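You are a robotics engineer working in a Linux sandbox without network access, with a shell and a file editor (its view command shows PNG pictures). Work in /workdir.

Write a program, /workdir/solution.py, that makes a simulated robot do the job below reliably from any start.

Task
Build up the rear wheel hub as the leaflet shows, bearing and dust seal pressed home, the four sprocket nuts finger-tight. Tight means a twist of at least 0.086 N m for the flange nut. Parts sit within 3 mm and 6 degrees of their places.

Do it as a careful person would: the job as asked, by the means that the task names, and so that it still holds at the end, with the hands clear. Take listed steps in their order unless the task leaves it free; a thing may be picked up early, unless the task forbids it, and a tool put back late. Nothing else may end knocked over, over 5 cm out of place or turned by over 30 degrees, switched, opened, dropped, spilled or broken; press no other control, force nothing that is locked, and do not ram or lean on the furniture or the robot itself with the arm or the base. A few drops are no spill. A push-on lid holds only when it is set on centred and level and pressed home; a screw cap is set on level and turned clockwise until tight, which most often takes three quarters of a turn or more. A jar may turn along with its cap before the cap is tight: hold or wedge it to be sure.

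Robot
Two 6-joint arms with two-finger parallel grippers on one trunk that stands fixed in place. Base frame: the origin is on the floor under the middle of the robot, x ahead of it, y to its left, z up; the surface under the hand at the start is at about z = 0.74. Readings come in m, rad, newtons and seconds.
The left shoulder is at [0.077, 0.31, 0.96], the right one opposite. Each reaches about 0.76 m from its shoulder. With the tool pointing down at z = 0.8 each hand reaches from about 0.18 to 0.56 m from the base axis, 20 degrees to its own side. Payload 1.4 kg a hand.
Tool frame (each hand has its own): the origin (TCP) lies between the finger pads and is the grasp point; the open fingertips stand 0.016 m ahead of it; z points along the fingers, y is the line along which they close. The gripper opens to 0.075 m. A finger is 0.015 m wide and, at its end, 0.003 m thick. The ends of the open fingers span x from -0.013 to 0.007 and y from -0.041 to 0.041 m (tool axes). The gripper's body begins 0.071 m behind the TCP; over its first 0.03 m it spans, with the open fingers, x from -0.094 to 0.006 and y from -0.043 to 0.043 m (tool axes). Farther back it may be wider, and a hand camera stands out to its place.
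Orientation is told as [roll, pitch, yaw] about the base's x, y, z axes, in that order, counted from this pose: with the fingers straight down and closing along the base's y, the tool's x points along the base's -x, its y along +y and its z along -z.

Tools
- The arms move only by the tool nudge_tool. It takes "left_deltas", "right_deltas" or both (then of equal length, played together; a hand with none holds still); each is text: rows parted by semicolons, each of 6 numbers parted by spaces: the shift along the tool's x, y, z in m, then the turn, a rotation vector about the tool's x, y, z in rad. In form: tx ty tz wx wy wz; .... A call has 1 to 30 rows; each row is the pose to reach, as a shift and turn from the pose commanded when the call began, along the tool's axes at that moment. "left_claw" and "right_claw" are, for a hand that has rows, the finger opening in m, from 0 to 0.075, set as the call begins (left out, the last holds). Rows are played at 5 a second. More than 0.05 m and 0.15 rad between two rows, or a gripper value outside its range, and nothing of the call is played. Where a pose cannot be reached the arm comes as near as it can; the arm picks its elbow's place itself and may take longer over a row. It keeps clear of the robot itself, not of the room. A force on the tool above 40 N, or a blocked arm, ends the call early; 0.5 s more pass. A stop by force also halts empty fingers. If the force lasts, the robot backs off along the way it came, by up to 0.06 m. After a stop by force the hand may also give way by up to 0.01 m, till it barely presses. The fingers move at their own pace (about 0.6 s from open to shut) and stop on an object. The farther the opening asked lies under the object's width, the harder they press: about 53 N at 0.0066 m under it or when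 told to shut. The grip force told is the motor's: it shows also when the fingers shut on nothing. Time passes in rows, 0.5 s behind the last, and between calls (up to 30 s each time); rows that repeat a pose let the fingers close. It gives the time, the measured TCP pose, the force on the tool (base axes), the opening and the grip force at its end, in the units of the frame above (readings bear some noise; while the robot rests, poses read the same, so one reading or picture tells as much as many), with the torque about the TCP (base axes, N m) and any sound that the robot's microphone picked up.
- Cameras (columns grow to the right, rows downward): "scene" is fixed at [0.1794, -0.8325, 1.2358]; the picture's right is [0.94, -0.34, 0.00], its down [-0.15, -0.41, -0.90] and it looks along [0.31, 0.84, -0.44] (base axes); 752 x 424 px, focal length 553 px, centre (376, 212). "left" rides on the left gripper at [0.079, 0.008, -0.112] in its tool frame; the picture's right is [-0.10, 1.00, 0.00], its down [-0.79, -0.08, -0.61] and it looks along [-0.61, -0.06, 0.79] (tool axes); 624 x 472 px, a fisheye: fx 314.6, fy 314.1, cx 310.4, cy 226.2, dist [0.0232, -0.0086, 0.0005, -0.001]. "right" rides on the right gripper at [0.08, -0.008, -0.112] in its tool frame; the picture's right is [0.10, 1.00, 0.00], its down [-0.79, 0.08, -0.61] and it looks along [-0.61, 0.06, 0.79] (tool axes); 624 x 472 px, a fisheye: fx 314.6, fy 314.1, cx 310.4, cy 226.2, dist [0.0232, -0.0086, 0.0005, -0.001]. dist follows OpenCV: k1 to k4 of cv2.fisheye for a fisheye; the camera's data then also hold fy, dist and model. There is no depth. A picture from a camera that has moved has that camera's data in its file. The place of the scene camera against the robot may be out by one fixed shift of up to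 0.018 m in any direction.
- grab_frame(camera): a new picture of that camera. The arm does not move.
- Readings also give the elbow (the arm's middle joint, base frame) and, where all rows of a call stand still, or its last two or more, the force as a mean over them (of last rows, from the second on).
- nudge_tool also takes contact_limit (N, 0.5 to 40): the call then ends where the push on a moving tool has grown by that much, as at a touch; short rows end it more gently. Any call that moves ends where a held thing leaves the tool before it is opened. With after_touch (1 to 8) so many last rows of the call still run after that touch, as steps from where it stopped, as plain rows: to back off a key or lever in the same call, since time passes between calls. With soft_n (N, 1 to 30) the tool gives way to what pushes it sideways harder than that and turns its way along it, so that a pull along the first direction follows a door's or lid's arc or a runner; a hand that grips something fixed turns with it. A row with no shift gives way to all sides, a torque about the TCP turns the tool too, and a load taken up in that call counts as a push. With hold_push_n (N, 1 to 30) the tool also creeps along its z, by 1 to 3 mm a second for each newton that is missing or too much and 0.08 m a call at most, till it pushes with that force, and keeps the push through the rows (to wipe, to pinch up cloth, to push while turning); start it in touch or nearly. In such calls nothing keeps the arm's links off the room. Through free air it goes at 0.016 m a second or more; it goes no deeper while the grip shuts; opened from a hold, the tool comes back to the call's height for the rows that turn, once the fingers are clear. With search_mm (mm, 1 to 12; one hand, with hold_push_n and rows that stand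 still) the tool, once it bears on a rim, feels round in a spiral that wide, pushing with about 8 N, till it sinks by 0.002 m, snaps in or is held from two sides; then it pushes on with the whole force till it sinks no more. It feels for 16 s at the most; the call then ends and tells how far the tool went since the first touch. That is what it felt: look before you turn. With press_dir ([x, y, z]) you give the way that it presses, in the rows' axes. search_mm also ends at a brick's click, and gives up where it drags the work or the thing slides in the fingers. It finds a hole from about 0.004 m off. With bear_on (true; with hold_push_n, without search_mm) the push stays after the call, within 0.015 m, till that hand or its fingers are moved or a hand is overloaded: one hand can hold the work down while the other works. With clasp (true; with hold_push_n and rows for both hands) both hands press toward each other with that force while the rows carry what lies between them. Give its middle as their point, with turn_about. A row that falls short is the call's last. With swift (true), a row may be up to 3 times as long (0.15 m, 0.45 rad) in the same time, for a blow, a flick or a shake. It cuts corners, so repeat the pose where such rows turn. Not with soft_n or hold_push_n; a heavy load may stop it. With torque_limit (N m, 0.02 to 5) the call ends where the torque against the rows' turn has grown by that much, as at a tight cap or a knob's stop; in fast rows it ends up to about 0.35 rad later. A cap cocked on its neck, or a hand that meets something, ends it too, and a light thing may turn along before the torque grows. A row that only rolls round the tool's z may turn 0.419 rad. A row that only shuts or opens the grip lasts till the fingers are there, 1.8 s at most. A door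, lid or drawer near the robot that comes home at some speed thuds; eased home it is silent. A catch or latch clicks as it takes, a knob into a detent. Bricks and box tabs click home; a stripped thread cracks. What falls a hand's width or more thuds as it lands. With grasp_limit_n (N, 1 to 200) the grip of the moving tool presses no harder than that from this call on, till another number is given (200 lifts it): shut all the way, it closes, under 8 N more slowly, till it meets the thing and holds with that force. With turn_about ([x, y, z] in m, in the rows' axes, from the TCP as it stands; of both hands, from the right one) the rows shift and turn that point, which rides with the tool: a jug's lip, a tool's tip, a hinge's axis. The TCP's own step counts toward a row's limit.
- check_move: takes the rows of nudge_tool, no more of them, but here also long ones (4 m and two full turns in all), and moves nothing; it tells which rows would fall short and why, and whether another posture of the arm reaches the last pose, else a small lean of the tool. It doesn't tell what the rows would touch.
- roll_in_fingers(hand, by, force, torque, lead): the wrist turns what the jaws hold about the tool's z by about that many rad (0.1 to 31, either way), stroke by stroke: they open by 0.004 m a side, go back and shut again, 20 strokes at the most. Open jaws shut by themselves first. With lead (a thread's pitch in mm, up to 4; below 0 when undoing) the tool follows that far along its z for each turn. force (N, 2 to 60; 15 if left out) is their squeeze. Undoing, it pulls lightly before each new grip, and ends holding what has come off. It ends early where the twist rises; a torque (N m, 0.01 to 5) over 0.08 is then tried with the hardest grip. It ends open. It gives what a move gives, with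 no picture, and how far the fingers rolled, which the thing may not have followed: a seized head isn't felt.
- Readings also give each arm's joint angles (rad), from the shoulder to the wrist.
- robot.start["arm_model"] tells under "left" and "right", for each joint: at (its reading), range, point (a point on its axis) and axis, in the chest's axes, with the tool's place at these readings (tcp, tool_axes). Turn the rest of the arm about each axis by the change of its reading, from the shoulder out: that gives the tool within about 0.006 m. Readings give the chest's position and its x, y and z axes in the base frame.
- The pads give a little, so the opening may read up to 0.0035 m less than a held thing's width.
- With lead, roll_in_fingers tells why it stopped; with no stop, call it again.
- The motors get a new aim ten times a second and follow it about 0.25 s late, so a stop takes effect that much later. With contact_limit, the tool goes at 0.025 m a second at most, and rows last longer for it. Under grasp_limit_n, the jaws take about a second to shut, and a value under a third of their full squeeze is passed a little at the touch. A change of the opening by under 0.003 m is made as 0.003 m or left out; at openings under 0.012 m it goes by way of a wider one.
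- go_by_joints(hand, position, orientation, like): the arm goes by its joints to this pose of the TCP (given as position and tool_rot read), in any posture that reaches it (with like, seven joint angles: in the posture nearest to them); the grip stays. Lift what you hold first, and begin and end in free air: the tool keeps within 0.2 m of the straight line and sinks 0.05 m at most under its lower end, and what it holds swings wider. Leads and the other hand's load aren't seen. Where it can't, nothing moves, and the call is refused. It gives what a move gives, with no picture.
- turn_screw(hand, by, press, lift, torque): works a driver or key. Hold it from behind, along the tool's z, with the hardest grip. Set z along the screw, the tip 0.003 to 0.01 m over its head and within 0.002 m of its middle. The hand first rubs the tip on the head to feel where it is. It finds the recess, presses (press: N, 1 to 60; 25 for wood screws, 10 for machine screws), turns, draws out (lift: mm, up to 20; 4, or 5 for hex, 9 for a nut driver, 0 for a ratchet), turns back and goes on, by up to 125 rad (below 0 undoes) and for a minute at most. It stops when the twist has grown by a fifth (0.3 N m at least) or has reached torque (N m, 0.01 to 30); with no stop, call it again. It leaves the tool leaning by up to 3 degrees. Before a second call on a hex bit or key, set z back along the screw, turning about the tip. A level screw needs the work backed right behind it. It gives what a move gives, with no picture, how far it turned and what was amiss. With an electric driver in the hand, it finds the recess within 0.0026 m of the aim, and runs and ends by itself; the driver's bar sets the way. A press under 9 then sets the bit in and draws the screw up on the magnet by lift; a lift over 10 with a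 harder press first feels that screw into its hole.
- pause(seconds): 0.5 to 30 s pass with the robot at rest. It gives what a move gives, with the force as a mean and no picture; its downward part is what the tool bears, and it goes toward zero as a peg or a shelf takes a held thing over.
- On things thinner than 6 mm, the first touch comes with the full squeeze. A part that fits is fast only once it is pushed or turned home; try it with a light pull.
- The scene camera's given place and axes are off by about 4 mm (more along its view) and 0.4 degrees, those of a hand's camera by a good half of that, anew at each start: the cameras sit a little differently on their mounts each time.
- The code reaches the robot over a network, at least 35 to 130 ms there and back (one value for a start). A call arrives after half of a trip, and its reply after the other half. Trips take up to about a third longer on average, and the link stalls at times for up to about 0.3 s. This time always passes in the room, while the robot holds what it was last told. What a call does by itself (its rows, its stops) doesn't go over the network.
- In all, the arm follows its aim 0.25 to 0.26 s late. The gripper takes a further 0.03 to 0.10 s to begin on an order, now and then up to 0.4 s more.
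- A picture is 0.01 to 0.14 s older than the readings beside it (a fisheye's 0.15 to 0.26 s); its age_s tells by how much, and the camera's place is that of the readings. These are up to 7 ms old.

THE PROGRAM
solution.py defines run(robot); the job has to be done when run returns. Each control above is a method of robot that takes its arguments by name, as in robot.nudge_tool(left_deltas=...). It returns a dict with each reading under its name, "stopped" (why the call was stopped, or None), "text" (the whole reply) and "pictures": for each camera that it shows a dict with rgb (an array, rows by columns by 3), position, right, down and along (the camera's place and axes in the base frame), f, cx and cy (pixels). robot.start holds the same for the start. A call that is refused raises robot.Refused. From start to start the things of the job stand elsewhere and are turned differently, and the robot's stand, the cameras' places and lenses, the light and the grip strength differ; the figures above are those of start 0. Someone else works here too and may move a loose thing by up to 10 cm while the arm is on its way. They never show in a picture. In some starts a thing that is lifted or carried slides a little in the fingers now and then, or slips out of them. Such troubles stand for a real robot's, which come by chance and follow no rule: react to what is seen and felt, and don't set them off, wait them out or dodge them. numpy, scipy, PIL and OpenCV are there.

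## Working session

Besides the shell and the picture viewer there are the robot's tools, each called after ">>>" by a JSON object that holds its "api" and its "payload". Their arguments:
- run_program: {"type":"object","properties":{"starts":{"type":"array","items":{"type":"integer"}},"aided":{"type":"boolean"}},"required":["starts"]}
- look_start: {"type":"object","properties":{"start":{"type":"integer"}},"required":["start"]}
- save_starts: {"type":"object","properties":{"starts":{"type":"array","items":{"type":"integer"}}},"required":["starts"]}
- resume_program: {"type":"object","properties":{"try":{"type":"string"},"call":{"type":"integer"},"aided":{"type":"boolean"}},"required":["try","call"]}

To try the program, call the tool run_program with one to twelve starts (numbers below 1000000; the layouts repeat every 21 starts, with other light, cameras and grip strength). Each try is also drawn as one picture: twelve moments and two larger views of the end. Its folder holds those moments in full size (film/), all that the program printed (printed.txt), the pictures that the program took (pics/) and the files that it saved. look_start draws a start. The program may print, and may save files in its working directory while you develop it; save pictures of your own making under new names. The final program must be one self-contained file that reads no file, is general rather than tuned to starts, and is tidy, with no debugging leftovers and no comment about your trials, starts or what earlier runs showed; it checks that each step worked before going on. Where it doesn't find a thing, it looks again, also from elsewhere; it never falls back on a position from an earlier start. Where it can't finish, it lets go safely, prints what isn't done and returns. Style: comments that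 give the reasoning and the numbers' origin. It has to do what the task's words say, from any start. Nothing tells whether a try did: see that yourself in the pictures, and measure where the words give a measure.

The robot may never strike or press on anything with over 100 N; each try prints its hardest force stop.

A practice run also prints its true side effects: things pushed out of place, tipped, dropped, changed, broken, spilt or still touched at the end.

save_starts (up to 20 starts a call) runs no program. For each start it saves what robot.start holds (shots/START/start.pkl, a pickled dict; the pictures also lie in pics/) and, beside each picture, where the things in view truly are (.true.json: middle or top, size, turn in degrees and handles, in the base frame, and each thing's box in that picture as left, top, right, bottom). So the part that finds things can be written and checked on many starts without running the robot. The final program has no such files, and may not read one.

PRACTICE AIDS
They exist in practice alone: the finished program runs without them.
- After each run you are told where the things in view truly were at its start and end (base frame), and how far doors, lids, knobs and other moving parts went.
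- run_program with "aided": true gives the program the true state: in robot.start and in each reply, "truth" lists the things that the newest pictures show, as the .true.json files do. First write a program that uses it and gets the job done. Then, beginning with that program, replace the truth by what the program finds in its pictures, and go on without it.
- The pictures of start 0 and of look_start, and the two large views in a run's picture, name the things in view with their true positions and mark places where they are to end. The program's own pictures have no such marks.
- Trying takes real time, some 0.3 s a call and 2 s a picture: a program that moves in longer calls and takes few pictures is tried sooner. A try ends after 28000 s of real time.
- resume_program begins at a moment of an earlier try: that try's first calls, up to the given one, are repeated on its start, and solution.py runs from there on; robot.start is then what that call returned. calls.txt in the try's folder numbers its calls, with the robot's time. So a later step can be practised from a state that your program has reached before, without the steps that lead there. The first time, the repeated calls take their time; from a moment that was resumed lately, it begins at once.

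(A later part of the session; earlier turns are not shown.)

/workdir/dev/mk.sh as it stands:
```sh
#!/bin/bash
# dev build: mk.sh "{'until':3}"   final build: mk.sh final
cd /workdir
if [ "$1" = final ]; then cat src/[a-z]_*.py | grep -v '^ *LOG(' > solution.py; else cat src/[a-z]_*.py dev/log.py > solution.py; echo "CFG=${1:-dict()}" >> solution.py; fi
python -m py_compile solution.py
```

```bash
cd /workdir; dev/mk.sh final; python dev/lint.py; wc -l solution.py; cut -c1-170 runs/077_start255/log.txt | grep "^#" | awk -F'[# ]' '$2>=606' | grep -i "aloft\|sight\|>>" | head -30; cat dev/dryall.sh
```

```text
unused globals ['_']
unused defs []
unused attrs set()
long [] lines 2380
2380 solution.py
#612 t1108 sight sprocket m 0.32 moved [0.0 0.0 0.0 0.0 0.0 0.0] z 22.6
#612 t1108 sight sprocket m 0.31 moved [0.0 0.0 0.0 0.0 0.0 0.0] z 22.6
#612 t1108 aloft sprocket 0 s 0.00 [0.32 0.31] [450.1 -308.0 762.6] tilt 80 TRUE ('[-34.1 82.0 -11.6]', 43, 'h108')
#713 t1298 sight sprocket m 0.32 moved [0.0 0.0 0.0 0.0 0.0 0.0] z 1.0
#713 t1298 aloft sprocket 0 s 0.00 [0.32 0.74] [492.0 -244.4 741.1] tilt 78 TRUE ('[-76.0 17.4 10.9]', 41, 'h106')
#713 t1298 >> Setback: no sprocket lies on the bench
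cd /workdir/dev; seq 0 19 | OMP_NUM_THREADS=1 xargs -P 2 -n 1 python dry.py > /tmp/dry.txt 2>&1; sort -n /tmp/dry.txt | grep -E '!!|HIT|\(no|Error' | cut -c1-700; sort -n /tmp/dry.txt | awk '{n=gsub(/>>/,""); printf "%s:%d ", $1, n}'
```

```bash
cd /workdir; cat src/e_bench.py
```

```text
# ---------------------------------------------------------------- the kinds of parts

ALL_TURNS = np.array([turn(z=yaw) for yaw in np.arange(24) * 15 * DEG])
TILTS = np.array([turn(x, y) for x, y in itertools.product(np.linspace(-0.8, 0.8, 21), repeat=2)])
LEANS = tuple(np.arange(14) * 0.07)       # at 0.91 rad the camera comes down to the bench
SURE, DOUBTFUL = 0.6, 0.4        # shares of a shape's edges that match: on bare wood about 0.2 do
DRAB = ("plain", "grey", "black")
TIPS = 16 * MM                   # from the TCP to the fingertips


def round_grips(radius, z, width, angles, at=0):
    """Grips (x, y, height of the fingertips, yaw, width) that close along a radius of a circle about (at, 0)."""
    return [(at + radius * np.cos(a), radius * np.sin(a), z, a + side * np.pi / 2, width) for a in angles
            for side in (-1, 1)]


class Kind:
    """A sort of part.

    It looks alike in `turns` places round its axis (0: in all), and `discs` (x, y, radius, top) cover it. Its `weight`
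    and the `squeeze` that it bears are in newtons; it lies `rest` millimetres over the bench.
    """

    def __init__(self, name, shape, colour, grips, count=1, turns=0, discs=None, rough=(), weight=0.3,
                 rest=0, squeeze=200):
        self.name, self.shape, self.colour, self.count, self.turns = name, shape, colour, count, turns
        self.grips, self.rough, self.weight, self.rest, self.squeeze = grips, list(rough), weight, rest * MM, squeeze
        self.discs = np.array(discs or [(0, 0, shape.radius / MM, shape.height / MM)]) * MM
        self.radius = (length(self.discs[:, :2]) + self.discs[:, 2]).max()
        self.sort, self.postures, self.flips, self.sure = self, [self], [], SURE
        # How it looks in the fingers, and how far they may lean to lift it.
        self.gripped, self.leans = shape, LEANS
        self.hull = np.vstack([arc(radius, z, at=(x, y))[::3, :3] * MM for x, y, radius, top in self.discs / MM
                               for z in (0, top)])

    def may_fall(self, rotation, turns, discs, grips, flips, sure=SURE):
        """Adds a way to lie. Let go after one of the rotations `flips` (degrees, best first), it is nearer upright."""
        shape = Shape([self.shape.sharp], self.shape.solid, self.shape.barrels, self.shape.set_on_bench(rotation))
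        # Where the proper grips are out of reach, it is brought nearer by any grip across its middle.
        rough = [(0, 0, grips[0][2], yaw, np.ptp(apply(turn(z=-yaw), shape.points)[:, 1]) / MM, 1.0)
                 for yaw in ROUND[::3]]
        fallen = Kind(self.name, shape, self.colour, grips, turns=turns, discs=discs, squeeze=min(self.squeeze, 20),
                      rough=[grip for grip in rough if grip[4] < 60])
        fallen.sort, fallen.flips = self, [shape.set_on_bench(turn(*np.multiply(flip, DEG))) for flip in flips]
        fallen.sure = sure
        self.postures.append(fallen)

    def yaws(self):
        """The turns to start a fit from: so close that the part's rim moves by 7 mm from one to the next."""
        return np.arange(0, 2 * np.pi / self.turns - 0.01, min(7 * MM / self.radius, 20 * DEG)) if self.turns else [0.0]

    def likenesses(self):
        """The turns that leave the part as it is."""
        return ALL_TURNS[::len(ALL_TURNS) // self.turns if self.turns else 1]

    def askew(self, pose):
        """Whether a part at this pose can't be taken to stand level. The rack may tilt its sprocket."""
        return self.rest or pose[2, 2] < np.cos(4 * DEG)

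    def doubt(self, pose, across):
        """How far a part may be from where it is thought to be. A round one keeps the turn that it has been given."""
        return spread(across, 3, 3, 6) if self.askew(pose) else spread(across, 1.5, 0.4, 8 if self.turns else 0.1)

    def settled(self, pose, relief):
        """Where a part comes to rest that is let down at this pose: it tilts as long as that lowers its middle."""
        across, middle = np.linspace(-self.radius, self.radius, 21), self.shape.height / 2
        body = np.array([*itertools.product(across, across, np.linspace(0.3 * MM, 2 * middle - 0.3 * MM, 5))])
        if self.sort.radius < 0.015:
            # A stocky part lies flat in one of its ways.
            return levelled(pose, np.median(lookup(relief, apply(pose, body * 0.7))))
        poses = shift(*apply(pose, middle * UP)) @ TILTS @ upright(-middle * UP, yaw_of(pose))
        points = apply(poses, body[self.shape.contains(body)])
        lifts = (lookup(relief, points) - points[..., 2]).max(axis=1)
        best = (lifts + 0.15 * self.radius * length(TILTS[:, :2, 2])).argmin()
        return shift(z=lifts[best]) @ poses[best]

    @functools.cache
    def grasps(self, leans, rough=True):
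        """The tool's poses in the part's frame, with the width, the lean and a cost for each."""
        grasps = []
        for (x, y, z, yaw, width, *cost), lean in itertools.product(self.grips + self.rough * rough, leans):
            # The more the fingers lean, the more it is a corner, 6 mm off the axis, that grips and that is lowest.
            corner = 5.4 * np.sin(lean)
            tips = tool_pose(np.array([x, y, z + (6 - abs(corner)) * abs(np.sin(lean))]) * MM, yaw, lean)
            grasps.append((tips @ shift(x=-corner * MM, z=-TIPS), width * MM, lean, abs(lean) + sum(cost)))
        return [np.array(column) for column in zip(*grasps)]


ROUND, HALF_ROUND, QUARTERS = np.arange(36) * 10 * DEG, np.arange(18) * 10 * DEG, np.arange(4) * 90 * DEG
# The hub is drawn along by its wall, clear of the ribs and above the flange.
HUBS = Kind("hub", HUB, "grey", round_grips(58.4, 54, 4.2, np.add.outer(QUARTERS, np.arange(25, 66, 10) * DEG).ravel()),
            turns=4, discs=[(0, 0, 72, 50.3), (0, 0, 60.5, 62)], weight=0)
CARRIERS = Kind("carrier", CARRIER, "grey", round_grips(0, 27, 51.6, QUARTERS[:2]), turns=4,
                discs=[(0, 0, 58, 24), (0, 0, 49, 41)], weight=4.7)
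# The sprocket is wider than the fingers open, so they take it between bore and rim. It lies on a rack.
SPROCKETS = Kind("sprocket", SPROCKET, "black", round_grips(49.7, 1, 47.7, np.arange(16) * 22.5 * DEG), turns=4,
                 discs=[(0, 0, 74, 6)], weight=6.2, rest=9)
SPROCKETS.leans = LEANS[:3]      # leaning more, only the fingertips' corners hold the thin plate
# Where it leans on something, it can be pinched by its faces, 24 mm deep. Counting it 16 mm thick leaves more room.
PINCHES = [np.array(column) for column in zip(*[
    (spin @ shift(0.05 + TIPS, 0, 3 * MM) @ turn(y=-np.pi / 2) @ turn(z=roll), 16 * MM, 0.0, 0.0)
    for spin in ALL_TURNS for roll in QUARTERS[1::2]])]
# A damper is taken lightly, since it squashes, and across its middle, where it hangs level. Failing that it is taken
# by one lobe; out of reach, askew; at worst from corner to corner, which mostly just spins it round.
DAMPERS = Kind("damper", DAMPER, "black",
               round_grips(39.3, 14, 31.5, [0], -POCKET)
               + [(*grip, 0.35) for grip in round_grips(40, 15, 30.6, (-0.41, 0.41), -POCKET)],
               count=4, turns=1, squeeze=15, discs=[(1, 17.5, 21, 22), (1, -17.5, 21, 22)],
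               rough=[(x, y, 12, yaw + skew, width, 0.45)
                      for x, y, _, yaw, width in round_grips(40, 0, 31, (-0.5, -0.3, 0.3, 0.5), -POCKET)
                      for skew in (-0.15, 0, 0.15)]
               + [(-7.5, side * 10.3, 12, side * 67 * DEG + yaw, 58, 1.1) for side in (-1, 1)
                  for yaw in QUARTERS[1::2]])
DAMPERS.gripped = damper_shape(0.98)
# The bearing is taken high up. Let go less than 3 mm deep in its seat, it may tip and jam.
BEARINGS = Kind("bearing", BEARING, "red", round_grips(0, 8.5, 36.6, HALF_ROUND))
# The seal is soft; held by its wall it stays round.
SEALS = Kind("seal", SEAL, "green", round_grips(16, 2.5, 8, ROUND), squeeze=12)
TUBES = Kind("tube", TUBE, "black", round_grips(0, 21, 18.9, HALF_ROUND))
COLLARS = Kind("collar", COLLAR, "plain", round_grips(0, 12, 22.4, HALF_ROUND))
# A nut is taken by the upper half of its flats, well clear of the flange.
NUTS = Kind("nut", NUT, "brass", round_grips(0, 6.5, 13, np.arange(3) * np.pi / 3), count=4, turns=6, squeeze=30)
NUTS.sure = 0.53                 # its edges are faint on the wood, but nothing else has its colour
# Large parts come first, so that no small one is made out in a piece of a large one.
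KINDS = [HUBS, CARRIERS, SPROCKETS, DAMPERS, BEARINGS, SEALS, TUBES, COLLARS, NUTS]
# The carrier with sprocket, nuts and seal fixed to it is lifted by the 6 mm of its boss that stand out.
UNITS = Kind("carrier", UNIT, "black", round_grips(0, 31.8, 51.6, QUARTERS[:2]), turns=4,
             discs=[(0, 0, 74, 30.3), (0, 0, 54, 42.3)], weight=11.5)
UNITS.leans = LEANS[:2]

# How a part may lie that has slipped out of the fingers. Taken with the fingers leaning one way and let go with them
# leaning the other, it turns by a right angle or so; the rest it falls by itself, or it takes a second go.
FLIP_LEANS = tuple(np.arange(-8, 14) * 0.07)
TUBES.may_fall(turn(y=90 * DEG), 2, [(x, 0, 12.6, 19) for x in (-8.5, 8.5)],
               [(x, 0, 3, yaw, 18.9) for x in (-6, 0) for yaw in (0, np.pi)],
               [(0, 85, 0), (0, 74, 0)])
COLLARS.may_fall(turn(y=90 * DEG), 2, [(0, 0, 15.5, 22.4)],
                 [(x, 0, 5, yaw, 22.4) for x in (0, 3) for yaw in (0, np.pi)],
                 [(0, -80, 0), (0, -66, 0)], sure=0.5)
NUTS.may_fall(turn(y=100 * DEG), 1, [(0, 0, 10, 17)], [(x, 0, 3, yaw, 15.5) for x in (0, 2) for yaw in (0, np.pi)],
              [(0, -85, 0), (0, -70, 0)], sure=0.53)
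NUTS.may_fall(turn(y=np.pi), 6, [(0, 0, 8.6, 12)], [(0, 0, 5, yaw, 17) for yaw in (0, np.pi)], [(0, 85, 0), (0, 68, 0)])
# Upside down, a damper is taken by one lobe and stood on the other. From its outer or inner side or either end,
# it is tipped toward its bridge.
DAMPERS.may_fall(turn(y=np.pi), 1, [(0, 17.5, 21, 22), (0, -17.5, 21, 22)],
                 round_grips(40, 13, 30.6, (np.pi - 0.5, np.pi + 0.5), POCKET),
                 [angle * np.array([side * np.cos(0.5), -np.sin(0.5), 0]) for angle in (105, 95, 85)
                  for side in (-1, 1)])
for SPIN, TOP, PLACES in ((0, 36, (-14, 14)), (180, 36, (-14, 14)), (135, 52, (-13,)), (-135, 52, (13,))):
    DAMPERS.may_fall(turn(y=90 * DEG) @ turn(z=SPIN * DEG), 1, [(0, y, 16, TOP) for y in (-20, 0, 20)],
                     [(0, y, TOP - 16, yaw, 22) for y in PLACES for yaw in QUARTERS[1::2]],
                     [(0, -55, 0), (0, -45, 0)], sure=0.68)


class Part:
    def __init__(self, kind, pose):
        self.kind, self.shape, self.pose, self.level = kind, kind.shape, pose, TABLE
        self.fitted, self.fast = False, False        # whether it is in its place, and whether it holds there
        self.jammed = False                          # whether it is still to be taken out of that place

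    def discs(self):
        """Rows of x, y, radius and the height of the top, on the bench."""
        tops = apply(self.pose, self.kind.discs[:, [0, 1, 3]])
        return np.c_[tops[:, :2], self.kind.discs[:, 2], tops[:, 2]]


# ---------------------------------------------------------------- the bench and what lies on it

CELL = 2.5 * MM
GRID = np.stack(np.meshgrid(np.arange(0.2, 0.96, CELL), np.arange(-0.7, 0.7, CELL), indexing="ij"), -1)


def disc(radius):
    return cv2.getStructuringElement(cv2.MORPH_ELLIPSE, (2 * round(radius / CELL) + 1,) * 2)


def lookup(chart, points):
    cells = np.clip(np.round((points[..., :2] - GRID[0, 0]) / CELL).astype(int), 0, np.array(chart.shape) - 1)
    return chart[cells[..., 0], cells[..., 1]]


def largest_patch(mask):
    """The convex hull of a mask's largest patch."""
    count, patches, sizes, _ = cv2.connectedComponentsWithStats(mask)
    hull = np.zeros_like(mask)
    if count > 1:
        cv2.fillConvexPoly(hull, cv2.convexHull(cv2.findNonZero(np.uint8(patches == 1 + sizes[1:, -1].argmax()))), 1)
    return hull


def stencil(kind, yaw):
    """Weights that count the cells under a part for it and those just round it against it."""
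    half = round(kind.radius / CELL) + 5
    inside = np.zeros((2 * half + 1,) * 2, np.uint8)
    corners = np.round(apply(turn(z=yaw), kind.hull)[:, 1::-1] / CELL * 16).astype(np.int32) + 16 * half
    cv2.fillConvexPoly(inside, cv2.convexHull(corners), 1, shift=4)
    inside, around = cv2.erode(inside, disc(CELL)), cv2.dilate(inside, disc(4 * CELL)) - inside
    return inside / inside.sum() - 0.7 * around / around.sum()


class Bench:
    def __init__(self):
        self.kinds, self.parts = KINDS, []
        self.lost = []                               # kinds and last places of parts that have yet to be looked for
        self.dropped = set()                         # the kinds of which one may have fallen over
        self.hints = []                              # places where something was seen that may be a missing part
        # How far each cell lies inside the bench's free top; until that is seen, inside what both hands reach.
        self.margin = np.min((0.24, 0.35) - abs(GRID - (0.54, 0)), axis=-1)
        # The leaflet's ends in y and its foot as a polynomial in y. Until it is seen, it is taken to be near and wide.
        self.leaflet = -1.0, 1.0, [0.0, 0.62]

    def all(self, kind):
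        return [part for part in self.parts if part.kind.sort is kind]

    def missing(self):
        return [kind for kind in self.kinds if len(self.all(kind)) < kind.count]

    def hear(self, sound):
        """A push fit snaps as it takes and pops as it lets go. It is the bearing that pops; it may snap back."""
        for part in self.all(SEALS) * (sound == "snap") + self.all(BEARINGS):
            if part.fitted and part.fast != (sound == "snap"):
                part.fast = not part.fast
                break

    def unite(self, carrier):
        """Takes the carrier and all that sits on it for one loose part."""
        united = {part.kind for part in self.parts if part.fitted} - {HUBS, TUBES, BEARINGS, DAMPERS}
        self.kinds = [UNITS] + [kind for kind in self.kinds if kind not in united]
        self.parts = [part for part in self.parts if part is carrier or part.kind not in united]
        carrier.kind, carrier.shape, carrier.fitted, carrier.jammed = UNITS, UNIT, False, True

    def around(self, pose, *but):
        """The parts, as (shape, pose), that are near enough to hide something at this pose."""
        return [(part.shape, part.pose) for part in self.parts
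                if part not in but and length(part.pose[:2, 3] - pose[:2, 3]) < part.kind.radius + 0.1]

    def unexplained(self, view, *but):
        """A mask of the pixels that show neither the hand nor a known part."""
        mask = np.uint8(view.past_hand)
        for part in set(self.parts) - set(but):
            corners = np.int32(np.round(view.project(apply(part.pose, part.kind.hull))))
            cv2.fillConvexPoly(mask, cv2.convexHull(corners), 0)
        return cv2.erode(mask, np.ones((7, 7)))
< truncated lines 246-264 >
...False)
                extents = [view.trace(edges, pose)[3].sum() for edges in (free, whole)]
                if extents[0] > 0.6 * extents[1]:
                    shown.append((extents[0], view))
        return [view for _, view in sorted(shown, key=lambda pair: -pair[0])]

    def refine(self, view, shape, guess, doubt, pixels, *but, yaws=(0,), reach=5):
        """The best fit of a shape within so many pixels of `guess`, from a start at each of these further turns."""
        others, fits = self.around(guess, *but), []
        for yaw in yaws:
            start = guess @ turn(z=yaw)
            # The slide gives a direction; the range is that which departs least from the guess, above all in height.
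            ray = view.slide(shape, start, pixels, others)[:3, 3] - view.eye
            weighted = ray / doubt[:3] ** 2
            start = rigid(start[:3, :3], view.eye + ray * (weighted @ (guess[:3, 3] - view.eye)) / (weighted @ ray))
            fits.append(view.fit(shape, start, doubt, others, reach))
        return best_fit(fits)

    def patches(self, views, kind, height=0.0):
        """Where a patch of this kind's colour and size stands out, as (score, pose), the likeliest first.

        On the bench the known parts are left out; at a height over it they are the background.
        """
        level, beneath = TABLE + (height or kind.rest), self.parts if height else []
        colour = "grey" if height and kind.colour == "plain" else kind.colour
        shown, seen = self.votes(views, colour, level + kind.shape.height / 2, 0.45, *beneath)
        # Floor and leaflet are grey and black too: along their borders nothing stands out.
        share = np.where(self.margin > 0, shown / (seen + 0.3), colour in DRAB)
        yaws = kind.yaws()[::2] if kind.turns == 1 else [0.0]
        scores = np.array([cv2.filter2D(share, -1, stencil(kind, yaw)) for yaw in yaws])
        scores *= (self.margin > 0) & (self.gaps(GRID, *beneath) > 0.5 * kind.discs[0, 2])
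        while scores.max() > 0.28:
            index, *cell = np.unravel_index(scores.argmax(), scores.shape)
            yield scores.max(), upright((*GRID[tuple(cell)], level), yaws[index])
            scores *= length(GRID - GRID[tuple(cell)]) > (0.02 if height else max(kind.radius, 0.02))

    def identify(self, views, kinds, guess, *but):
        """The part, of one of these kinds, that best explains two views near `guess`, and how well it matches."""
        found = []
        for view in self.best_views(views, kinds[0], guess, *but)[:2]:
            for kind in kinds:
                # A damper's patch tells which way it lies, though not which is its front; unless it stands on end.
                lengthwise = kind.sort is DAMPERS and kind.shape.height < 0.04
                yaws = np.add.outer([0, np.pi], [-0.2, 0, 0.2]).ravel() if lengthwise else kind.yaws()
                pixels = 24 if kind.shape.height > 0.04 else 12
                found.append(self.refine(view, kind.shape, guess, kind.doubt(guess, 8), pixels, *but, yaws=yaws))
                # The straight outline of a fallen part also fits into corners between other things.
                core = apply(found[-1].pose, (kind.shape.points + kind.shape.points.mean(axis=0)) / 2)
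                if kind.flips and view.shows(kind.colour, core) < 0.55:
                    found[-1].match /= 2
        if not found:
            return None, 0
        fits = np.reshape(found, (-1, len(kinds))).T
        evidence = [sum(fit.extent * (fit.match - kind.sure + 0.2) for fit in each) for kind, each in zip(kinds, fits)]
        best = best_fit(fits[np.argmax(evidence)])
        LOG("identify", views, kinds, guess, fits, evidence)
        return Part(kinds[np.argmax(evidence)], best.pose), best.match

    def search(self, views):
        """Adds the missing parts that these views show."""
        self.hints = []
        for kind in self.missing():
            for score, guess in itertools.islice(self.patches(views, kind), 6 if kind.radius > 0.03 else 20):
                # The more ways a part may lie, the sooner something else fits: only a clear patch may be a fallen part.
                postures = kind.postures if kind in self.dropped and score > 0.4 else [kind]
                part, match = self.identify(views, postures, guess)
                LOG("patch", kind.name, guess[:2, 3], float(score), float(match))
                # Along the bench's edge the floor passes for a grey or black part, but not for a coloured one.
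                free = (part and lookup(self.margin, part.pose[:2, 3]) >= 3 * MM * (kind.colour in DRAB)
                        and self.gaps(part.pose[:2, 3]) > 0.5 * kind.discs[0, 2])
                if free and match > part.kind.sure:
                    self.parts.append(part)
                elif lookup(self.margin, guess[:2, 3]) > 0.015:
                    self.hints.append((score, kind, guess[:2, 3]))
                if kind not in self.missing():
                    break

    def silhouette(self, views, kind, place):
        """The pose near a place at which a large part's plate covers most of its colour, and least of any other."""
        across, tallies = np.linspace(-kind.radius, kind.radius, 25), []
        plate = np.array([*itertools.product(across, across, [kind.discs[0, 3] - 3 * MM])])
        plate = plate[kind.shape.contains(plate)]
        for view in views:
            # The floor, and known parts of the same colour, count neither way.
            rays = view.rays(np.dstack(np.meshgrid(*map(np.arange, view.rgb.shape[1::-1]))))
            spots = view.eye + rays * (TABLE - view.eye[2]) / np.minimum(rays[..., 2:], -0.01)
            telling = self.unexplained(view, *[part for part in self.parts if part.kind.colour != kind.colour])
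            tally = np.where(view.colours[kind.colour], telling * (lookup(self.margin, spots) > 0), -1 * view.past_hand)
            tallies.append(cv2.GaussianBlur(np.float32(tally), (0, 0), 1.5))

        def posed(values):
            return shift(*values[:3]) @ turn(*values[3:])

        def cost(trials):
            poses, covered = np.array([posed(values) for values in trials.T]), 0
            for view, tally in zip(views, tallies):
                toward = view.eye - poses[:, :3, 3]
                shown = cv2.remap(tally, np.float32(view.project(apply(poses, plate))), None, cv2.INTER_LINEAR)
                covered += shown.mean(axis=1) * abs(dot(toward, poses[:, :3, 2])) / length(toward) ** 3
            return -covered

        far = kind.radius + 0.06
        bounds = [(at - far, at + far) for at in place] + [(TABLE, TABLE + 0.11)] + [(-1.1, 1.1)] * 2
        return posed(differential_evolution(cost, bounds, maxiter=80, popsize=40, seed=0, polish=False,
                                            updating="deferred", vectorized=True).x)

    def new_near(self, kind, pose, place):
        return (length(pose[:2, 3] - place) < kind.radius + 0.09
                and all(length(other.pose[:2, 3] - pose[:2, 3]) > 0.012 for other in self.all(kind)))

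    def candidates_aloft(self, views, kind, place):
        """Parts that may lie or lean on others near a place, each with the pose that it would rest at."""
        relief, guesses = self.relief(), []
        for height in np.arange(0.01, relief.max() - TABLE + 0.01, 0.015):
            for score, guess in itertools.islice(self.patches(views, kind, height), 7):
                pose = kind.settled(guess, relief)
                if abs(pose[2, 3] - guess[2, 3]) < 0.012 and pose[2, 3] > TABLE + 2 * MM:
                    guesses += [(score, pose)] * self.new_near(kind, pose, place)
        for _, pose in sorted(guesses, key=lambda pair: -pair[0])[:8]:
            # A better place gives a better tilt, and that a better place.
            for _ in range(3):
                part, _ = self.identify(views, kind.postures, pose)
                pose = part.kind.settled(part.pose, relief) if part else pose
            yield part, pose
        if kind.radius > 0.05:
            # Friction holds a large part at tilts that it wouldn't settle to.
            pose = self.silhouette(views, kind, place)
            for _ in range(3):
                pose = best_fit(self.refine(view, kind.shape, pose, spread(8, 8, 8, 6), 8, yaws=kind.yaws(), reach=9)
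                                for view in views).pose
            yield Part(kind, pose), pose

    def search_aloft(self, views, kind, place, least):
        """Adds and returns a part that lies or leans on others near a place, if it matches by at least so much."""
        for part, pose in self.candidates_aloft(views, kind, place):
            if part and self.new_near(kind, pose, place):
                part.level, part.pose = max(pose[2, 3], TABLE + MM), part.pose if part.kind.askew(pose) else pose
                matches = [self.resight(view, part, 8) for view in views]
                LOG("aloft", part, 0.0, matches, views)
                if np.mean(matches) > least and min(matches) > DOUBTFUL + 0.1:
                    self.parts.append(part)
                    return part
        return None

    def resight(self, view, part, pixels):
        """Takes a loose part's place from this view. Returns how well it matched there."""
        kind = part.kind
        guess = part.pose if kind.askew(part.pose) else levelled(part.pose, part.level)
        yaws = [0]
        if kind.sort is NUTS and pixels > 5:
            yaws = np.array([0, -20, 20]) * DEG      # its flats show only from close by
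        elif kind.turns == 4 and pixels > 12:
            yaws = QUARTER_TURN                      # a large part may have turned as it was dragged
        fit = self.refine(view, part.shape, guess, kind.doubt(guess, 0.4 * pixels), pixels, part, yaws=yaws)
        if fit.match > DOUBTFUL:
            part.pose = fit.pose if kind.askew(guess) else levelled(fit.pose, fit.pose[2, 3])
        LOG("sight", part, view, fit.match, guess)
        return fit.match

    def rectify(self, view, part):
        """From afar a small part may seem to lie in another way. Returns whether this close view puts that right."""
        sort = part.kind.sort
        if sort in self.dropped and sort.radius < 0.02 and part.level == TABLE:
            other, match = self.identify([view], sort.postures, part.pose, part)
            if match > DOUBTFUL + 0.05 and other.kind is not part.kind:
                part.kind, part.shape, part.pose = other.kind, other.shape, other.pose
                return True
        return False

    def lose(self, part):
        self.parts.remove(part)
        self.lost.append((part.kind.sort, part.pose[:2, 3]))
        self.dropped.add(part.kind.sort)

    def review(self, view, *but):
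        """Checks the loose parts near the hand, and strikes out those that are no longer where they were."""
        for part in [part for part in self.parts if not part.fitted and part.level == TABLE and part not in but]:
            near = length(part.pose[:2, 3] - view.tool[:2, 3]) < 0.1 + part.kind.radius
            if near and self.best_views([view], part.kind, part.pose, part):
                if self.resight(view, part, 12) < DOUBTFUL - 0.07:
                    self.lose(part)

    def discs(self, *but):
        return np.vstack([np.zeros((0, 4))] + [part.discs() for part in self.parts if part not in but])

    def gaps(self, places, *but):
        """How far these places lie from the nearest part."""
        gaps = (length(places[..., :2] - (x, y)) - radius for x, y, radius, _ in self.discs(*but))
        return functools.reduce(np.minimum, gaps, 1.0)

    def obstacles(self, *but):
        """The parts' discs, and one for each lost part, which may lie on top of its neighbours."""
        discs = self.discs(*but)
        for kind, place in self.lost:
            tops = discs[length(discs[:, :2] - place) < discs[:, 2] + kind.radius, 3]
            discs = np.vstack([discs, (*place, kind.radius + 0.02, tops.max(initial=TABLE) + kind.shape.height)])
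        return discs

    def relief(self, *but):
        """The height of the bench, or of the parts on it, at each cell."""
        relief = np.full(GRID.shape[:2], TABLE)
        for part in set(self.parts) - set(but):
            near = length(GRID - part.pose[:2, 3]) < part.kind.radius
            for z in np.arange(part.pose[2, 3] + 0.5 * MM, part.discs()[:, 3].max() + MM, MM):
                inside = part.shape.contains(apply(inverse(part.pose), np.insert(GRID[near], 2, z, axis=1)))
                relief[near] = np.maximum(relief[near], inside * (z + 0.5 * MM))
        return relief

    def chart(self, views):
        """Finds the bench's top from where the views show wood, and on it the leaflet from where they show paper."""
        wood, seen = self.votes(views, "wood", TABLE, 0.6)
        paper, _ = self.votes(views, "grey", TABLE, 0.6)
        top = largest_patch(cv2.erode(np.uint8(wood > 0.6 * seen), disc(CELL)))
        paper = top * (paper > 0.5 * seen) * (wood < 0.15 * seen)
        for operation, radius in ((cv2.MORPH_CLOSE, 0.005), (cv2.MORPH_OPEN, 0.015), (cv2.MORPH_CLOSE, 0.04)):
            paper = cv2.morphologyEx(paper, operation, disc(radius))
        paper = largest_patch(paper)
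        if paper.any():
            # Of the leaning leaflet only the foot is seen where it is.
            columns = np.flatnonzero(paper.any(axis=0))
            x, y = GRID[paper.argmax(axis=0)[columns], columns].T
            foot = np.polyfit(y[len(y) // 5:-len(y) // 5], x[len(y) // 5:-len(y) // 5], 1)
            ends = y[x < np.polyval(foot, y) + 0.03]
            self.leaflet = ends.min(), ends.max(), foot
        # No finger reaches 0.8 m from its shoulder.
        reached = np.max([0.8 - length(GRID - shoulder[:2]) for shoulder in SHOULDERS.values()], axis=0)
        self.margin = np.min([cv2.distanceTransform(top, cv2.DIST_L2, 5) * CELL, reached,
                              self.off_leaflet(np.dstack([GRID, np.full(top.shape, TABLE)]))], axis=0)

    def off_leaflet(self, points):
        """How far points are from the leaflet. It leans back by some 30 degrees; 24 are allowed for."""
        right, left, foot = self.leaflet
        x, y, z = np.moveaxis(points, -1, 0)
        beside, before = np.maximum(right - y, y - left), 0.91 * (np.polyval(foot, y) + 0.45 * (z - TABLE) - x)
        return np.maximum(beside, before) - 4 * MM

    def clearance(self, points, *but):
        """For each set of points: how near it comes to the leaflet or a part."""
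        least = self.off_leaflet(points).min(axis=-1)
        for x, y, radius, top in self.obstacles(*but):
            gaps = np.maximum(length(points[..., :2] - (x, y)) - radius, points[..., 2] - top)
            least = np.minimum(least, gaps.min(axis=-1))
        return least

    def skyline(self):
        """The height of the highest part; that of the hub, if it is yet to be found."""
        return max(TABLE + HUB.height, self.obstacles()[:, 3].max(initial=0))
```

```bash
cd /workdir; grep -n "truth\|open(\|pickle\|LOG\|CFG" solution.py | head; time bash dev/dryall.sh
```

```text
3 11s rows 3614 site[ .46 -.18] c8.2 from[.65 .05] >>car.r(.0,.4) ==hub.l(.7,.8) >>tub.l(.0,.7) tub.r(.0,.0) bea.r(.4,.5) >>dam.r(.7,2.2) dam.r(.0,.1) >>dam.l(.4,2.3) dam.r(.0,.4) >>dam.l(.4,2.4) dam.r(.0,.4) >>dam.l(.8,3.5) dam.r(.0,.6) car.r(.0,.1) ==spr.r(.6,2.4) spr.r(.0,.3) nut.r(.0,.1) nut.r(.0,.3) nut.r(.0,.4) HIT-2 HIT-2 HIT-3 raked HIT-3 raked >>nut.l(.7,1.3) nut.r(.0,.1) >>sea.l(.0,1.1) sea.r(.0,.4) >>col.l(.9,1.5) col.r(.0,.0)
13 8s rows 3437 site[ .46 -.2 ] c9.4 from[.67 .03] >>nut.r(.1,.3) >>car.r(.0,.5) ==hub.l(.8,.9) tub.r(.0,.2) >>bea.l(.0,1.0) bea.r(.0,.0) >>dam.l(.0,2.1) dam.r(.4,.4) >>dam.l(.8,2.7) dam.r(.4,.4) >>dam.l(.0,2.1) dam.r(.4,.5) HIT-0 HIT-0 HIT-3 raked >>dam.l(.8,3.5) dam.r(.4,.5) car.r(.0,.1) ==spr.r(.7,2.1) spr.r(.0,.3) nut.r(.0,.0) nut.r(.0,.0) nut.r(.0,.0) nut.r(.0,.5) sea.r(.0,.4) >>col.l(.4,.8) col.r(.0,.0)
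if:0 if:0 /workdir/dev/dry.py:31::0 /workdir/dev/dry.py:31::0 0:4 1:2 2:6 3:9 4:5 5:6 6:7 7:3 8:3 9:3 10:3 11:4 12:4 13:8 14:4 15:1 16:4 17:4 18:4 19:4 real	1m55.270s
user	3m18.438s
sys	0m11.093s
```

```bash
cd /workdir; sed -n 1,400p src/g_job.py
```

```text
# ---------------------------------------------------------------- the job

Plan = collections.namedtuple("Plan", "cost hand part grasp width goal")
# Heights of a part's foot over that of its base (the hub, later the carrier), in mm: at home, resting on the rim of its
# hole, where it is let down to, and below which it may be let go, if no more than `astray`. Small parts first feel for
# the rim, `aside` from the hole. The seal's rubber clings to the rim while it is held, and drops in once it is let go.
# In its place a part matches its picture by at least `match`; a bare stud half matches a nut.
Seat = collections.namedtuple("Seat", "home rim low inside aside astray match", defaults=(0, 4, DOUBTFUL))
SEATS = {TUBES: Seat(15, 49.7, 42, 46.5, 5), BEARINGS: Seat(50, 61.5, 52, 58.8, 5), DAMPERS: Seat(38, 62, 46, 57),
         CARRIERS: Seat(45.5, 61.5, 45, 50), UNITS: Seat(45.5, 61.5, 45, 50), SPROCKETS: Seat(24.3, 41, 38, 40.2),
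         NUTS: Seat(30.3, 41, 37, 39.9, 6.5, astray=2, match=SURE), SEALS: Seat(29, 37, 32, 38.5, astray=1.3),
         COLLARS: Seat(29, 36, 29, 33, 5, match=0.52)}
HOVER = 5.5                      # how many mm over the rim a part is lined up
# A hole takes a part from 1.5 mm off. If the pictures mislead by more, landing at these shifts makes up for it.
DITHER = np.array([(0, 0), (0, 0), (1.3, 0), (-1.3, 0), (0, 1.3), (0, -1.3)]) * MM
POCKETS = [turn(z=yaw + np.pi / 4) @ shift(POCKET * MM) for yaw in QUARTERS]
CROSSWISE = [shift(*np.array(STUDS[index]) * MM) for index in (0, 2, 1, 3)]
# Places to look at, on each hand's side.
SURVEY = [(0.4, 0.45), (0.64, 0.45), (0.68, 0.16), (0.54, 0.02), (0.4, 0.13)]
TRIES = 12                       # how often a step is begun before it is given up
NUT_RANGE = 0.42                 # within this of a shoulder, upright fingers reach all studs of the hub
PITCH, STROKE, NUT_CLAW = 1.25 * MM, 120 * DEG, 22 * MM
# How far apart the fingertips stand to press on a part, and the forces that they try. Above 40 N the robot stops.
PUSH_FIT = (4, *range(10, 39, 4))
PRESSES = {TUBES: (0.012, (3, 6)), BEARINGS: (0.027, PUSH_FIT), DAMPERS: (0.03, (3, 6)), CARRIERS: (0.042, (4, 10, 16)),
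           UNITS: (0.042, (4, 10)), SPROCKETS: (0.06, (3, 6)), SEALS: (0.028, PUSH_FIT), COLLARS: (0.014, (3, 8, 14))}
# Pushes (down, x, y) that rock the carrier to and fro, too lightly to slide the hub on the bench.
ROCKING = [(12, 0, 0)] + [(12, side * force * np.cos(way), side * force * np.sin(way))
                          for force in (6, 9, 11) for way in np.arange(4) * np.pi / 4 for side in (1, -1)]


class Job:
    def __init__(self, robot):
        self.bench, readings = Bench(), dict(robot.start)
        self.refusal = robot.Refused
        self.hands = [Hand(robot, side, readings, self.bench) for side in SHOULDERS]
        self.base = None             # the part that the next ones are lined up with
        self.base_yaw = 0.0          # its turn as last seen with nothing in the way
        self.base_seen = True        # whether the last look at it found it
        self.site = None             # where the hub is to be built up
        self.rack = None             # where the sprocket's rack is, and where the sprocket is to be drawn to
        self.latest = None, None     # the part that was last brought, and its place
        self.pending = None          # the same, as long as it may not be home yet

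    def use(self, hand):
        """Gets the other hand out of the way."""
        for other in self.hands:
            if other is not hand:
                other.park()
        return hand

    def nearest_hand(self, place):
        return min(self.hands, key=lambda hand: hand.range(place))

    # -- getting to know the arms and the bench

    def get_bearings(self):
        self.bench.parts, calibration, views = [], Calibration(self.hands), []
        for hand in self.hands:
            hand.errors = np.zeros(len(ERROR_SIZES))
            views += [self.use(hand).look_at((x, y * np.sign(SHOULDERS[hand.side][1]), TABLE), (0.33, 0.38, 0.44))
                      for x, y in SURVEY]
        for view in views[::2]:
            calibration.add_fingers(view)
        hub = self.spot_hub(views, calibration)
        for hand in self.hands[::-1]:
            views += self.circle_hub(self.use(hand), hub, calibration)
        self.map_bench(views, hub)
        # Parts to both sides of the hub extend the calibration over the bench.
        for part in self.bench.all(CARRIERS) + self.bench.all(DAMPERS):
            for view in self.bench.best_views(views, part.kind, part.pose, part)[:8]:
                fit = self.bench.refine(view, part.shape, part.pose, spread(10, 10, 5, 8), 8, part)
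                if fit.match > SURE:
                    calibration.add(view, fit, part)
        misses = calibration.solve()
        LOG("cal", np.percentile(misses, (50, 75, 90, 100)), len(misses))
        # With six values each, sightings that agree have squared misses of up to some 20.
        if np.percentile(misses, 95) > 50:
            raise Setback("the pictures don't agree on where the arms are")
        self.map_bench(views, hub)
        # If someone has moved the hub meanwhile, an arm's first views don't show it where its last ones do.
        for first in views[:len(SURVEY)], views[len(SURVEY):2 * len(SURVEY)]:
            for view in self.bench.best_views(first, HUBS, hub.pose, hub)[:1]:
                if view.fit(HUB, hub.pose, spread(2, 2, 1, 1), self.bench.around(hub.pose, hub)).match < SURE - 0.05:
                    raise Setback("the hub has moved while the arms were calibrated on it")
        LOG("missing", [kind.name for kind in self.bench.missing()], self.bench.leaflet)
        # Nothing is to be stood on a part that has been overlooked.
        for kind in self.bench.missing():
            self.look_for(kind, kind.count)
        LOG("missing", [kind.name for kind in self.bench.missing()])

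    def spot_hub(self, views, calibration):
        """Finds the hub while the cameras' places are still degrees off."""
        found = []
        for view in sorted(views, key=lambda view: abs(view.eye[1])):
            for _, guess in itertools.islice(self.bench.patches([view], HUBS), 4):
                if self.bench.best_views([view], HUBS, guess):
                    found.append((view.seek(HUB, guess, 30), view))
            if found and max(fit.match for fit, _ in found) > SURE:
                fit, view = max(found, key=lambda pair: pair[0].match)
                self.base = Part(HUBS, fit.pose)
                self.bench.parts.append(self.base)
                calibration.add(view, fit, self.base)
                calibration.solve()
                return self.base
        raise Setback("the hub isn't to be seen")

    def circle_hub(self, hand, hub, calibration):
        """Looks at the hub from postures that differ as much as they can, and calibrates the arm on it."""
        for farthest, lean in ((0.3, 0.65), (0.35, 0.75), (0.45, 0.85)):
            poses = hand.vantages(hub.pose[:3, 3] + 0.05 * UP, np.arange(0.2, farthest + 0.01, 0.05),
                                  (-1.1, -0.55, 0, 0.55, 1.1), (-0.8, 0, 0.8))
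            poses = poses[(poses[:, 2, 3] > TABLE + 0.135) & (poses[:, 2, 2] < -np.cos(lean))]
            if len(poses) > 15:
                break
        joints, order, views = hand.solve(poses) * [2, 2, 2, 1.5, 1.5, 0.7], [0], []
        while len(order) < min(8, len(poses)):
            order.append(length(joints[:, None] - joints[order]).min(axis=1).argmax())
        for pose in poses[sorted(order, key=lambda index: joints[index, 5]) if len(poses) else []]:
            hand.travel(pose, 0.05, rest=4)
            view = hand.look()
            fit = view.seek(HUB, hub.pose, 60)
            LOG("circle", hand.side, fit.match, offset(hub.pose, fit.pose))
            if fit.match > SURE:
                calibration.add(view, fit, hub)
                calibration.add_fingers(view)
                calibration.solve()
                views.append(view)
        if len(views) < 3:
            raise Setback("too few views of the hub")
        return views

    def map_bench(self, views, hub):
        for view in views:
            view.locate()
        self.bench.parts = [hub]
        self.bench.chart(views)
        self.bench.search(views)
        self.rack = next(([part.pose[:2, 3]] * 2 for part in self.bench.all(SPROCKETS)), None)

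    def look_for(self, kind, count, last=None, looks=30):
        """Looks until so many parts of a kind are known: where one was last or may be, then ever farther away."""
        anywhere = [np.array([x, y]) for x in (0.4, 0.55, 0.7) for y in np.arange(-0.6, 0.55, 0.16)]
        anywhere.sort(key=lambda place: -self.bench.gaps(place) if last is None else length(place - last))
        views, seen, distances = [], [], (0.22 if kind.radius < 0.02 else 0.26, 0.3, 0.35, 0.42)
        while len(self.bench.all(kind)) < count:
            hints = [place for _, which, place in sorted(self.bench.hints, key=lambda hint: -hint[0])
                     if which is kind and (last is None or length(place - last) < 0.2)]
            places = [place for place in [last] + hints + anywhere
                      if place is not None and all(length(place - done) > 0.04 for done in seen)]
            if not places or len(seen) == looks:
                return False
            seen.append(places[0])
            try:
                views.append(self.use(self.nearest_hand(places[0])).look_at((*places[0], TABLE), distances))
            except Setback as setback:
                print("Setback:", setback)
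                continue
            self.bench.review(views[-1])
            self.bench.search(views[-3:])
            LOG("find", kind.name, places[0], [kind.name for kind in self.bench.missing()])
        return True

    def look_aloft(self, kind, place, least):
        """Looks from two sides for a part that has fallen onto others near this place. Returns whether it is there."""
        known = len(self.bench.all(kind))
        if self.bench.gaps(place) < kind.radius + 0.06:
            hand, point = self.use(self.nearest_hand(place)), (*place, TABLE + HUB.height)
            views = [hand.look_at(point, (0.2, 0.24, 0.28, 0.34), swing) for swing in (0.8, -0.8)]
            self.bench.search(views)
            part = len(self.bench.all(kind)) == known and self.bench.search_aloft(views, kind, place, least)
            if part and self.mislaid(kind):
                if length(offset(self.base.pose @ self.latest[1], part.pose)[:2]) < 4 * MM:
                    self.resume(part)
        return len(self.bench.all(kind)) > known

    def mislaid(self, kind):
        """Whether the part that was last brought is of this kind, and has been lost or missed in its place."""
        part, _ = self.latest
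        return part and part.kind is kind and part not in self.bench.parts

    def resume(self, part):
        """Takes that part to be in its place after all."""
        part.fitted, self.pending, self.latest = True, (part, self.latest[1]), (None, None)

    def look_for_lost(self):
        """A part that lies where it isn't known might be knocked over, so it is looked for at once."""
        while self.bench.lost:
            kind, place = self.bench.lost[0]
            count = min(len(self.bench.all(kind)) + 1, kind.count)
            try:
                # Among other parts much matches by chance: at first only a clear find counts there.
                if not self.look_for(kind, count, place, 1) and not self.look_aloft(kind, place, SURE + 0.04):
                    self.look_for(kind, count, place, 6)
            finally:
                self.bench.lost.pop(0)

    def find(self, kind):
        """The parts of a kind that are still to be fitted; at least one."""
        self.look_for_lost()
        if not self.look_for(kind, sum(part.fitted for part in self.bench.all(kind)) + 1):
            if not self.look_aloft(kind, self.base.pose[:2, 3], SURE - 0.08) and self.mislaid(kind):
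                self.bench.parts.append(self.latest[0])
                self.resume(self.latest[0])
            raise Setback(f"no {kind.name} lies on the bench")
        return [part for part in self.bench.all(kind) if not part.fitted]

    # -- making room

    def in_the_way(self, sites):
        """For each loose part: whether it keeps the hub from being drawn to each of these sites."""
        start, blocking = self.base.pose[:2, 3], {}
        for part in self.bench.parts:
            if part is not self.base:
                gaps = [np.minimum(off_line(disc[:2], start, sites) - 0.012, length(sites - disc[:2]) - 0.02) - disc[2]
                        for disc in part.discs()]
                blocking[part] = np.min(gaps, axis=0) < HUBS.radius
        return blocking

    def choose_site(self):
        """A place where one hand reaches all studs upright and the other as many as can be, with little in the way."""
        awkward = [part.pose[:2, 3] for part in self.bench.parts if part.kind in (HUBS, NUTS, CARRIERS, SPROCKETS)]
        main = self.nearest_hand(np.mean(awkward, axis=0))
        other = self.hands[1 - self.hands.index(main)]
        inside = self.bench.margin[::2, ::2] > 0.06
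        sites, margins = GRID[::2, ::2][inside], self.bench.margin[::2, ::2][inside]
        costs = (200 * np.maximum(main.range(sites) - NUT_RANGE + 0.005, 0)
                 + 25 * np.maximum(other.range(sites) - 0.46, 0)
                 + 60 * np.maximum(0.08 - margins, 0) + 2 * length(sites - self.base.pose[:2, 3]))
        costs += sum(blocks * (1 + part.kind.weight / 3) for part, blocks in self.in_the_way(sites).items())
        self.site = sites[costs.argmin()]
        LOG("site", self.site, costs.min(), self.base.pose[:2, 3])

    def spots(self, part):
        """Free places for a part in all its turns, as costs and poses; those near the hub's site cost least."""
        # A part that is tipped out needs room to fall.
        places, radius = GRID[::8, ::8], part.kind.radius + 0.02 * bool(part.kind.flips)
        room = np.minimum(self.bench.gaps(places, part),
                          off_line(places, self.base.pose[:2, 3], self.site) - HUBS.radius - 0.015) - radius
        if self.rack is not None and part.kind is not SPROCKETS:
            room = np.minimum(room, off_line(places, *self.rack) - radius - 0.11)
        edge, way = self.bench.margin[::8, ::8] - radius, length(places - part.pose[:2, 3])
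        far = np.min([hand.range(places) + max(hand.range(self.site) - 0.48, 0) * 2 for hand in self.hands], axis=0)
        costs = (6 * np.maximum(far - 0.44, 0) + 15 * np.maximum(0.05 - room, 0) + 10 * np.maximum(0.05 - edge, 0)
                 + 0.5 * way)
        free = (room > 0.02) & (edge > 0.012) & (way > 0.04) & (far < 0.68)
        spins = ALL_TURNS[::2]
        poses = np.array([upright((*place, TABLE)) @ spins for place in places[free]]).reshape(-1, 4, 4)
        return np.repeat(costs[free], len(spins)), poses

    def plans(self, hands, part, starts, goals, choice, extra=0):
        """From each pose in `starts`, the easiest way to bring a part to one of the goals, which may cost `extra`.

        `choice` holds the grasps to choose from. For a part that is slid, each goal is a row of poses along its way.
        """
        ways = goals.reshape(len(goals), -1, 4, 4)
        grasps, widths, leans, prices = choice
        # Over a part that lies on others the fingers can't keep clear of those. They only go where they dig in least.
        aloft, but = part.level > TABLE, [part]
        if aloft:
            relief = self.bench.relief(part)
            but += [other for other in self.bench.parts
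                    if length(other.pose[:2, 3] - part.pose[:2, 3]) < other.kind.radius + part.kind.radius]
        plans = [Plan(np.inf, *[None] * 5)] * len(starts)
        for hand in hands:
            def taking(picks):
                poses = starts[:, None] @ grasps[picks]
                return (hand.effort(poses, widths[picks] + GAP, 0.03, *but) + 0.4 * hand.blinded(poses, *but)
                        + 0.25 * hand.repeats(poses)
                        + (100 * hand.digs(poses, widths[picks] + GAP, relief) if aloft else 0))

            def putting(picks):
                efforts = hand.effort(ways[:, :, None] @ grasps[picks], widths[picks] + 0.01, 0.02, *but)
                return (efforts.max(axis=1).T + extra).T

            # The end with the fewer poses tells which grasps of each lean are worth trying at the other.
            costs = prices + (taking if len(starts) < len(goals) else putting)(slice(None)).min(axis=0)
            few = 200 // max(len(starts), len(goals)) + 3
            picks = [index for value in set(leans)
                     for index in np.argsort(np.where(leans == value, costs, np.inf))[:few]
                     if leans[index] == value and np.isfinite(costs[index])]
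            if picks:
                ends = putting(picks)
                for start, totals in enumerate(taking(picks) + prices[picks] + ends.min(axis=0)):
                    best = totals.argmin()
                    if totals[best] < plans[start].cost:
                        plans[start] = Plan(totals[best], hand, part, grasps[picks[best]], widths[picks[best]],
                                            ways[ends[:, best].argmin(), -1])
        return plans

    def best_move(self, part, goals, costs, choice):
        """The easiest plan that takes a part to one of many goals, trying the cheapest goals first."""
        starts = part.pose @ part.kind.likenesses() if part.kind.flips else part.pose[None]
        for best in np.array_split(costs.argsort(), len(costs) // 500 + 1) if len(costs) else []:
            plans = self.plans(self.hands, part, starts, goals[best], choice, costs[best])
            plan, start = min(zip(plans, starts), key=lambda pair: pair[0].cost)
            if plan.hand:
                part.pose = start
                return plan
        return None

    def slide(self, part, goals, costs):
        """Drags a heavy part to one of these goals that no other part keeps it from. Returns whether it could."""
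        runs = offset(part.pose, goals) * [1, 1, 0, 0, 0, 1]
        ways = np.array([[moved(part.pose, run * share) for share in (0.25, 0.5, 0.75, 1)] for run in runs])
        # All along its way it has to keep off the other parts, and to get away from one that it leans on.
        start, tracks = part.pose[:2, 3], np.linspace(0, runs[:, :2], 40)
        room = self.bench.gaps(start, part) + 0.6 * (part.level > TABLE) * length(tracks)
        free = np.all(self.bench.gaps(start + tracks, part) > np.minimum(room, part.kind.radius + 0.008) - MM, axis=0)
        plan = self.best_move(part, ways[free], costs[free], part.kind.grasps(LEANS))
        if plan:
            LOG("drag", plan)
            self.use(plan.hand).take(part, plan.grasp, plan.width)
            plan.hand.drag(plan.goal)
        return bool(plan)

    def unhook(self, part, goals, costs):
        """Lifts a steeply leaning sprocket off, since dragged it may tow the hub along. Returns whether it could."""
        tilt = rigid(part.pose[:3, :3])
        standing = shift(z=3 * MM - apply(tilt, part.kind.hull)[:, 2].min()) @ goals @ tilt
        plan = tilt[2, 2] < np.cos(30 * DEG) and self.best_move(part, standing, costs, PINCHES)
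        if plan:
            LOG("flip", plan)
            self.use(plan.hand).pinch(part, plan.grasp, plan.width)
            plan.hand.tip_out(plan.goal)
        return bool(plan)

    def set_aside(self, part, onward=None, depth=2):
        """Moves a part to a free place from where `onward` costs little, and turns it over if it has fallen.

        If it can't be lifted, it is dragged or raked nearer, or its nearest neighbour is moved.
        """
        costs, goals = self.spots(part)
        if part.kind.flips:
            flipped = np.concatenate([shift(z=2 * MM) @ goals @ flip for flip in part.kind.flips])
            prices = np.add.outer(np.linspace(0, 0.5, len(part.kind.flips)), costs).ravel()
            plan = self.best_move(part, flipped, prices, part.kind.grasps(FLIP_LEANS))
            if plan:
                LOG("flip", plan)
                self.use(plan.hand).take(part, plan.grasp, plan.width)
                return plan.hand.tip_out(plan.goal)
        elif onward and len(goals):
            # A light part may get there in several moves.
            dearest = np.inf if part.kind is SPROCKETS else 2.5
            costs += 1.5 * np.minimum([plan.cost for plan in onward(part, goals)], dearest)
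        plan = self.best_move(part, goals, costs, part.kind.grasps(part.kind.leans))
        if plan:
            LOG("ferry", plan)
            self.use(plan.hand).take(part, plan.grasp, plan.width)
            return plan.hand.set_down(plan.goal)
        lane, hand = [part.pose[:2, 3]] * 2, self.nearest_hand(part.pose[:2, 3])
        if part.kind is SPROCKETS and len(goals):
            if part.level > TABLE and self.unhook(part, goals, costs):
                return None
            unturned = abs(offset(part.pose, goals)[:, 5]) < 0.3
            if self.slide(part, goals[unturned], costs[unturned]):
                return None
            lane = self.rack = [lane[0], goals[costs.argmin(), :2, 3]]
        elif hand.range(lane[0]) > 0.62 and self.use(hand).rake(part):
            return None
        gaps = {other: off_line(other.pose[:2, 3], *lane) - other.kind.radius for other in self.bench.parts
                if other is not part and other is not self.base and not other.fitted}
        # What lies farther off than the hand is long can't be what hinders it.
        if not depth or min(gaps.values(), default=1) > part.kind.radius + 0.15:
            raise Setback(f"no way to take the {part.kind.name}")
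        return self.set_aside(min(gaps, key=gaps.get), None, depth - 1)

    def draw_hub_near(self):
        """The hub stands beyond the reach of upright fingers, so it is slid to the front of the bench."""
        self.base, = self.find(HUBS)
        self.choose_site()
        hub, tolerance = self.base, 8 * MM
        for _ in range(14):
            self.look_for_lost()
            blocking = [part for part, blocks in self.in_the_way(self.site).items() if blocks]
            if length(hub.pose[:2, 3] - self.site) < tolerance:
                hub.fitted = True
                return
            if blocking:
                self.set_aside(min(blocking, key=lambda part: part.kind.weight + part.pose[0, 3]))
                continue
            yaws = np.arange(-2, 3) * 0.3
            # The soft arm trails by some 7 mm as it drags.
            way, tolerance = self.site - hub.pose[:2, 3], tolerance + 3 * MM
            goals = np.array([upright((*self.site + way / length(way) * 7 * MM, TABLE), yaw_of(hub.pose) + yaw)
                              for yaw in yaws])
            if not self.slide(hub, goals, 0.3 * abs(yaws)):
                raise Setback("no way to take hold of the hub")
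        raise Setback("the hub doesn't get to its place")

    # -- putting parts in

    def fitted(self):
        return [part for part in self.bench.parts if part.fitted]

    def see_base(self, view, pixels, *held):
        """Takes the base's pose from a view, and that of the parts on it along with it."""
        base, fitted = self.base, self.fitted()
```

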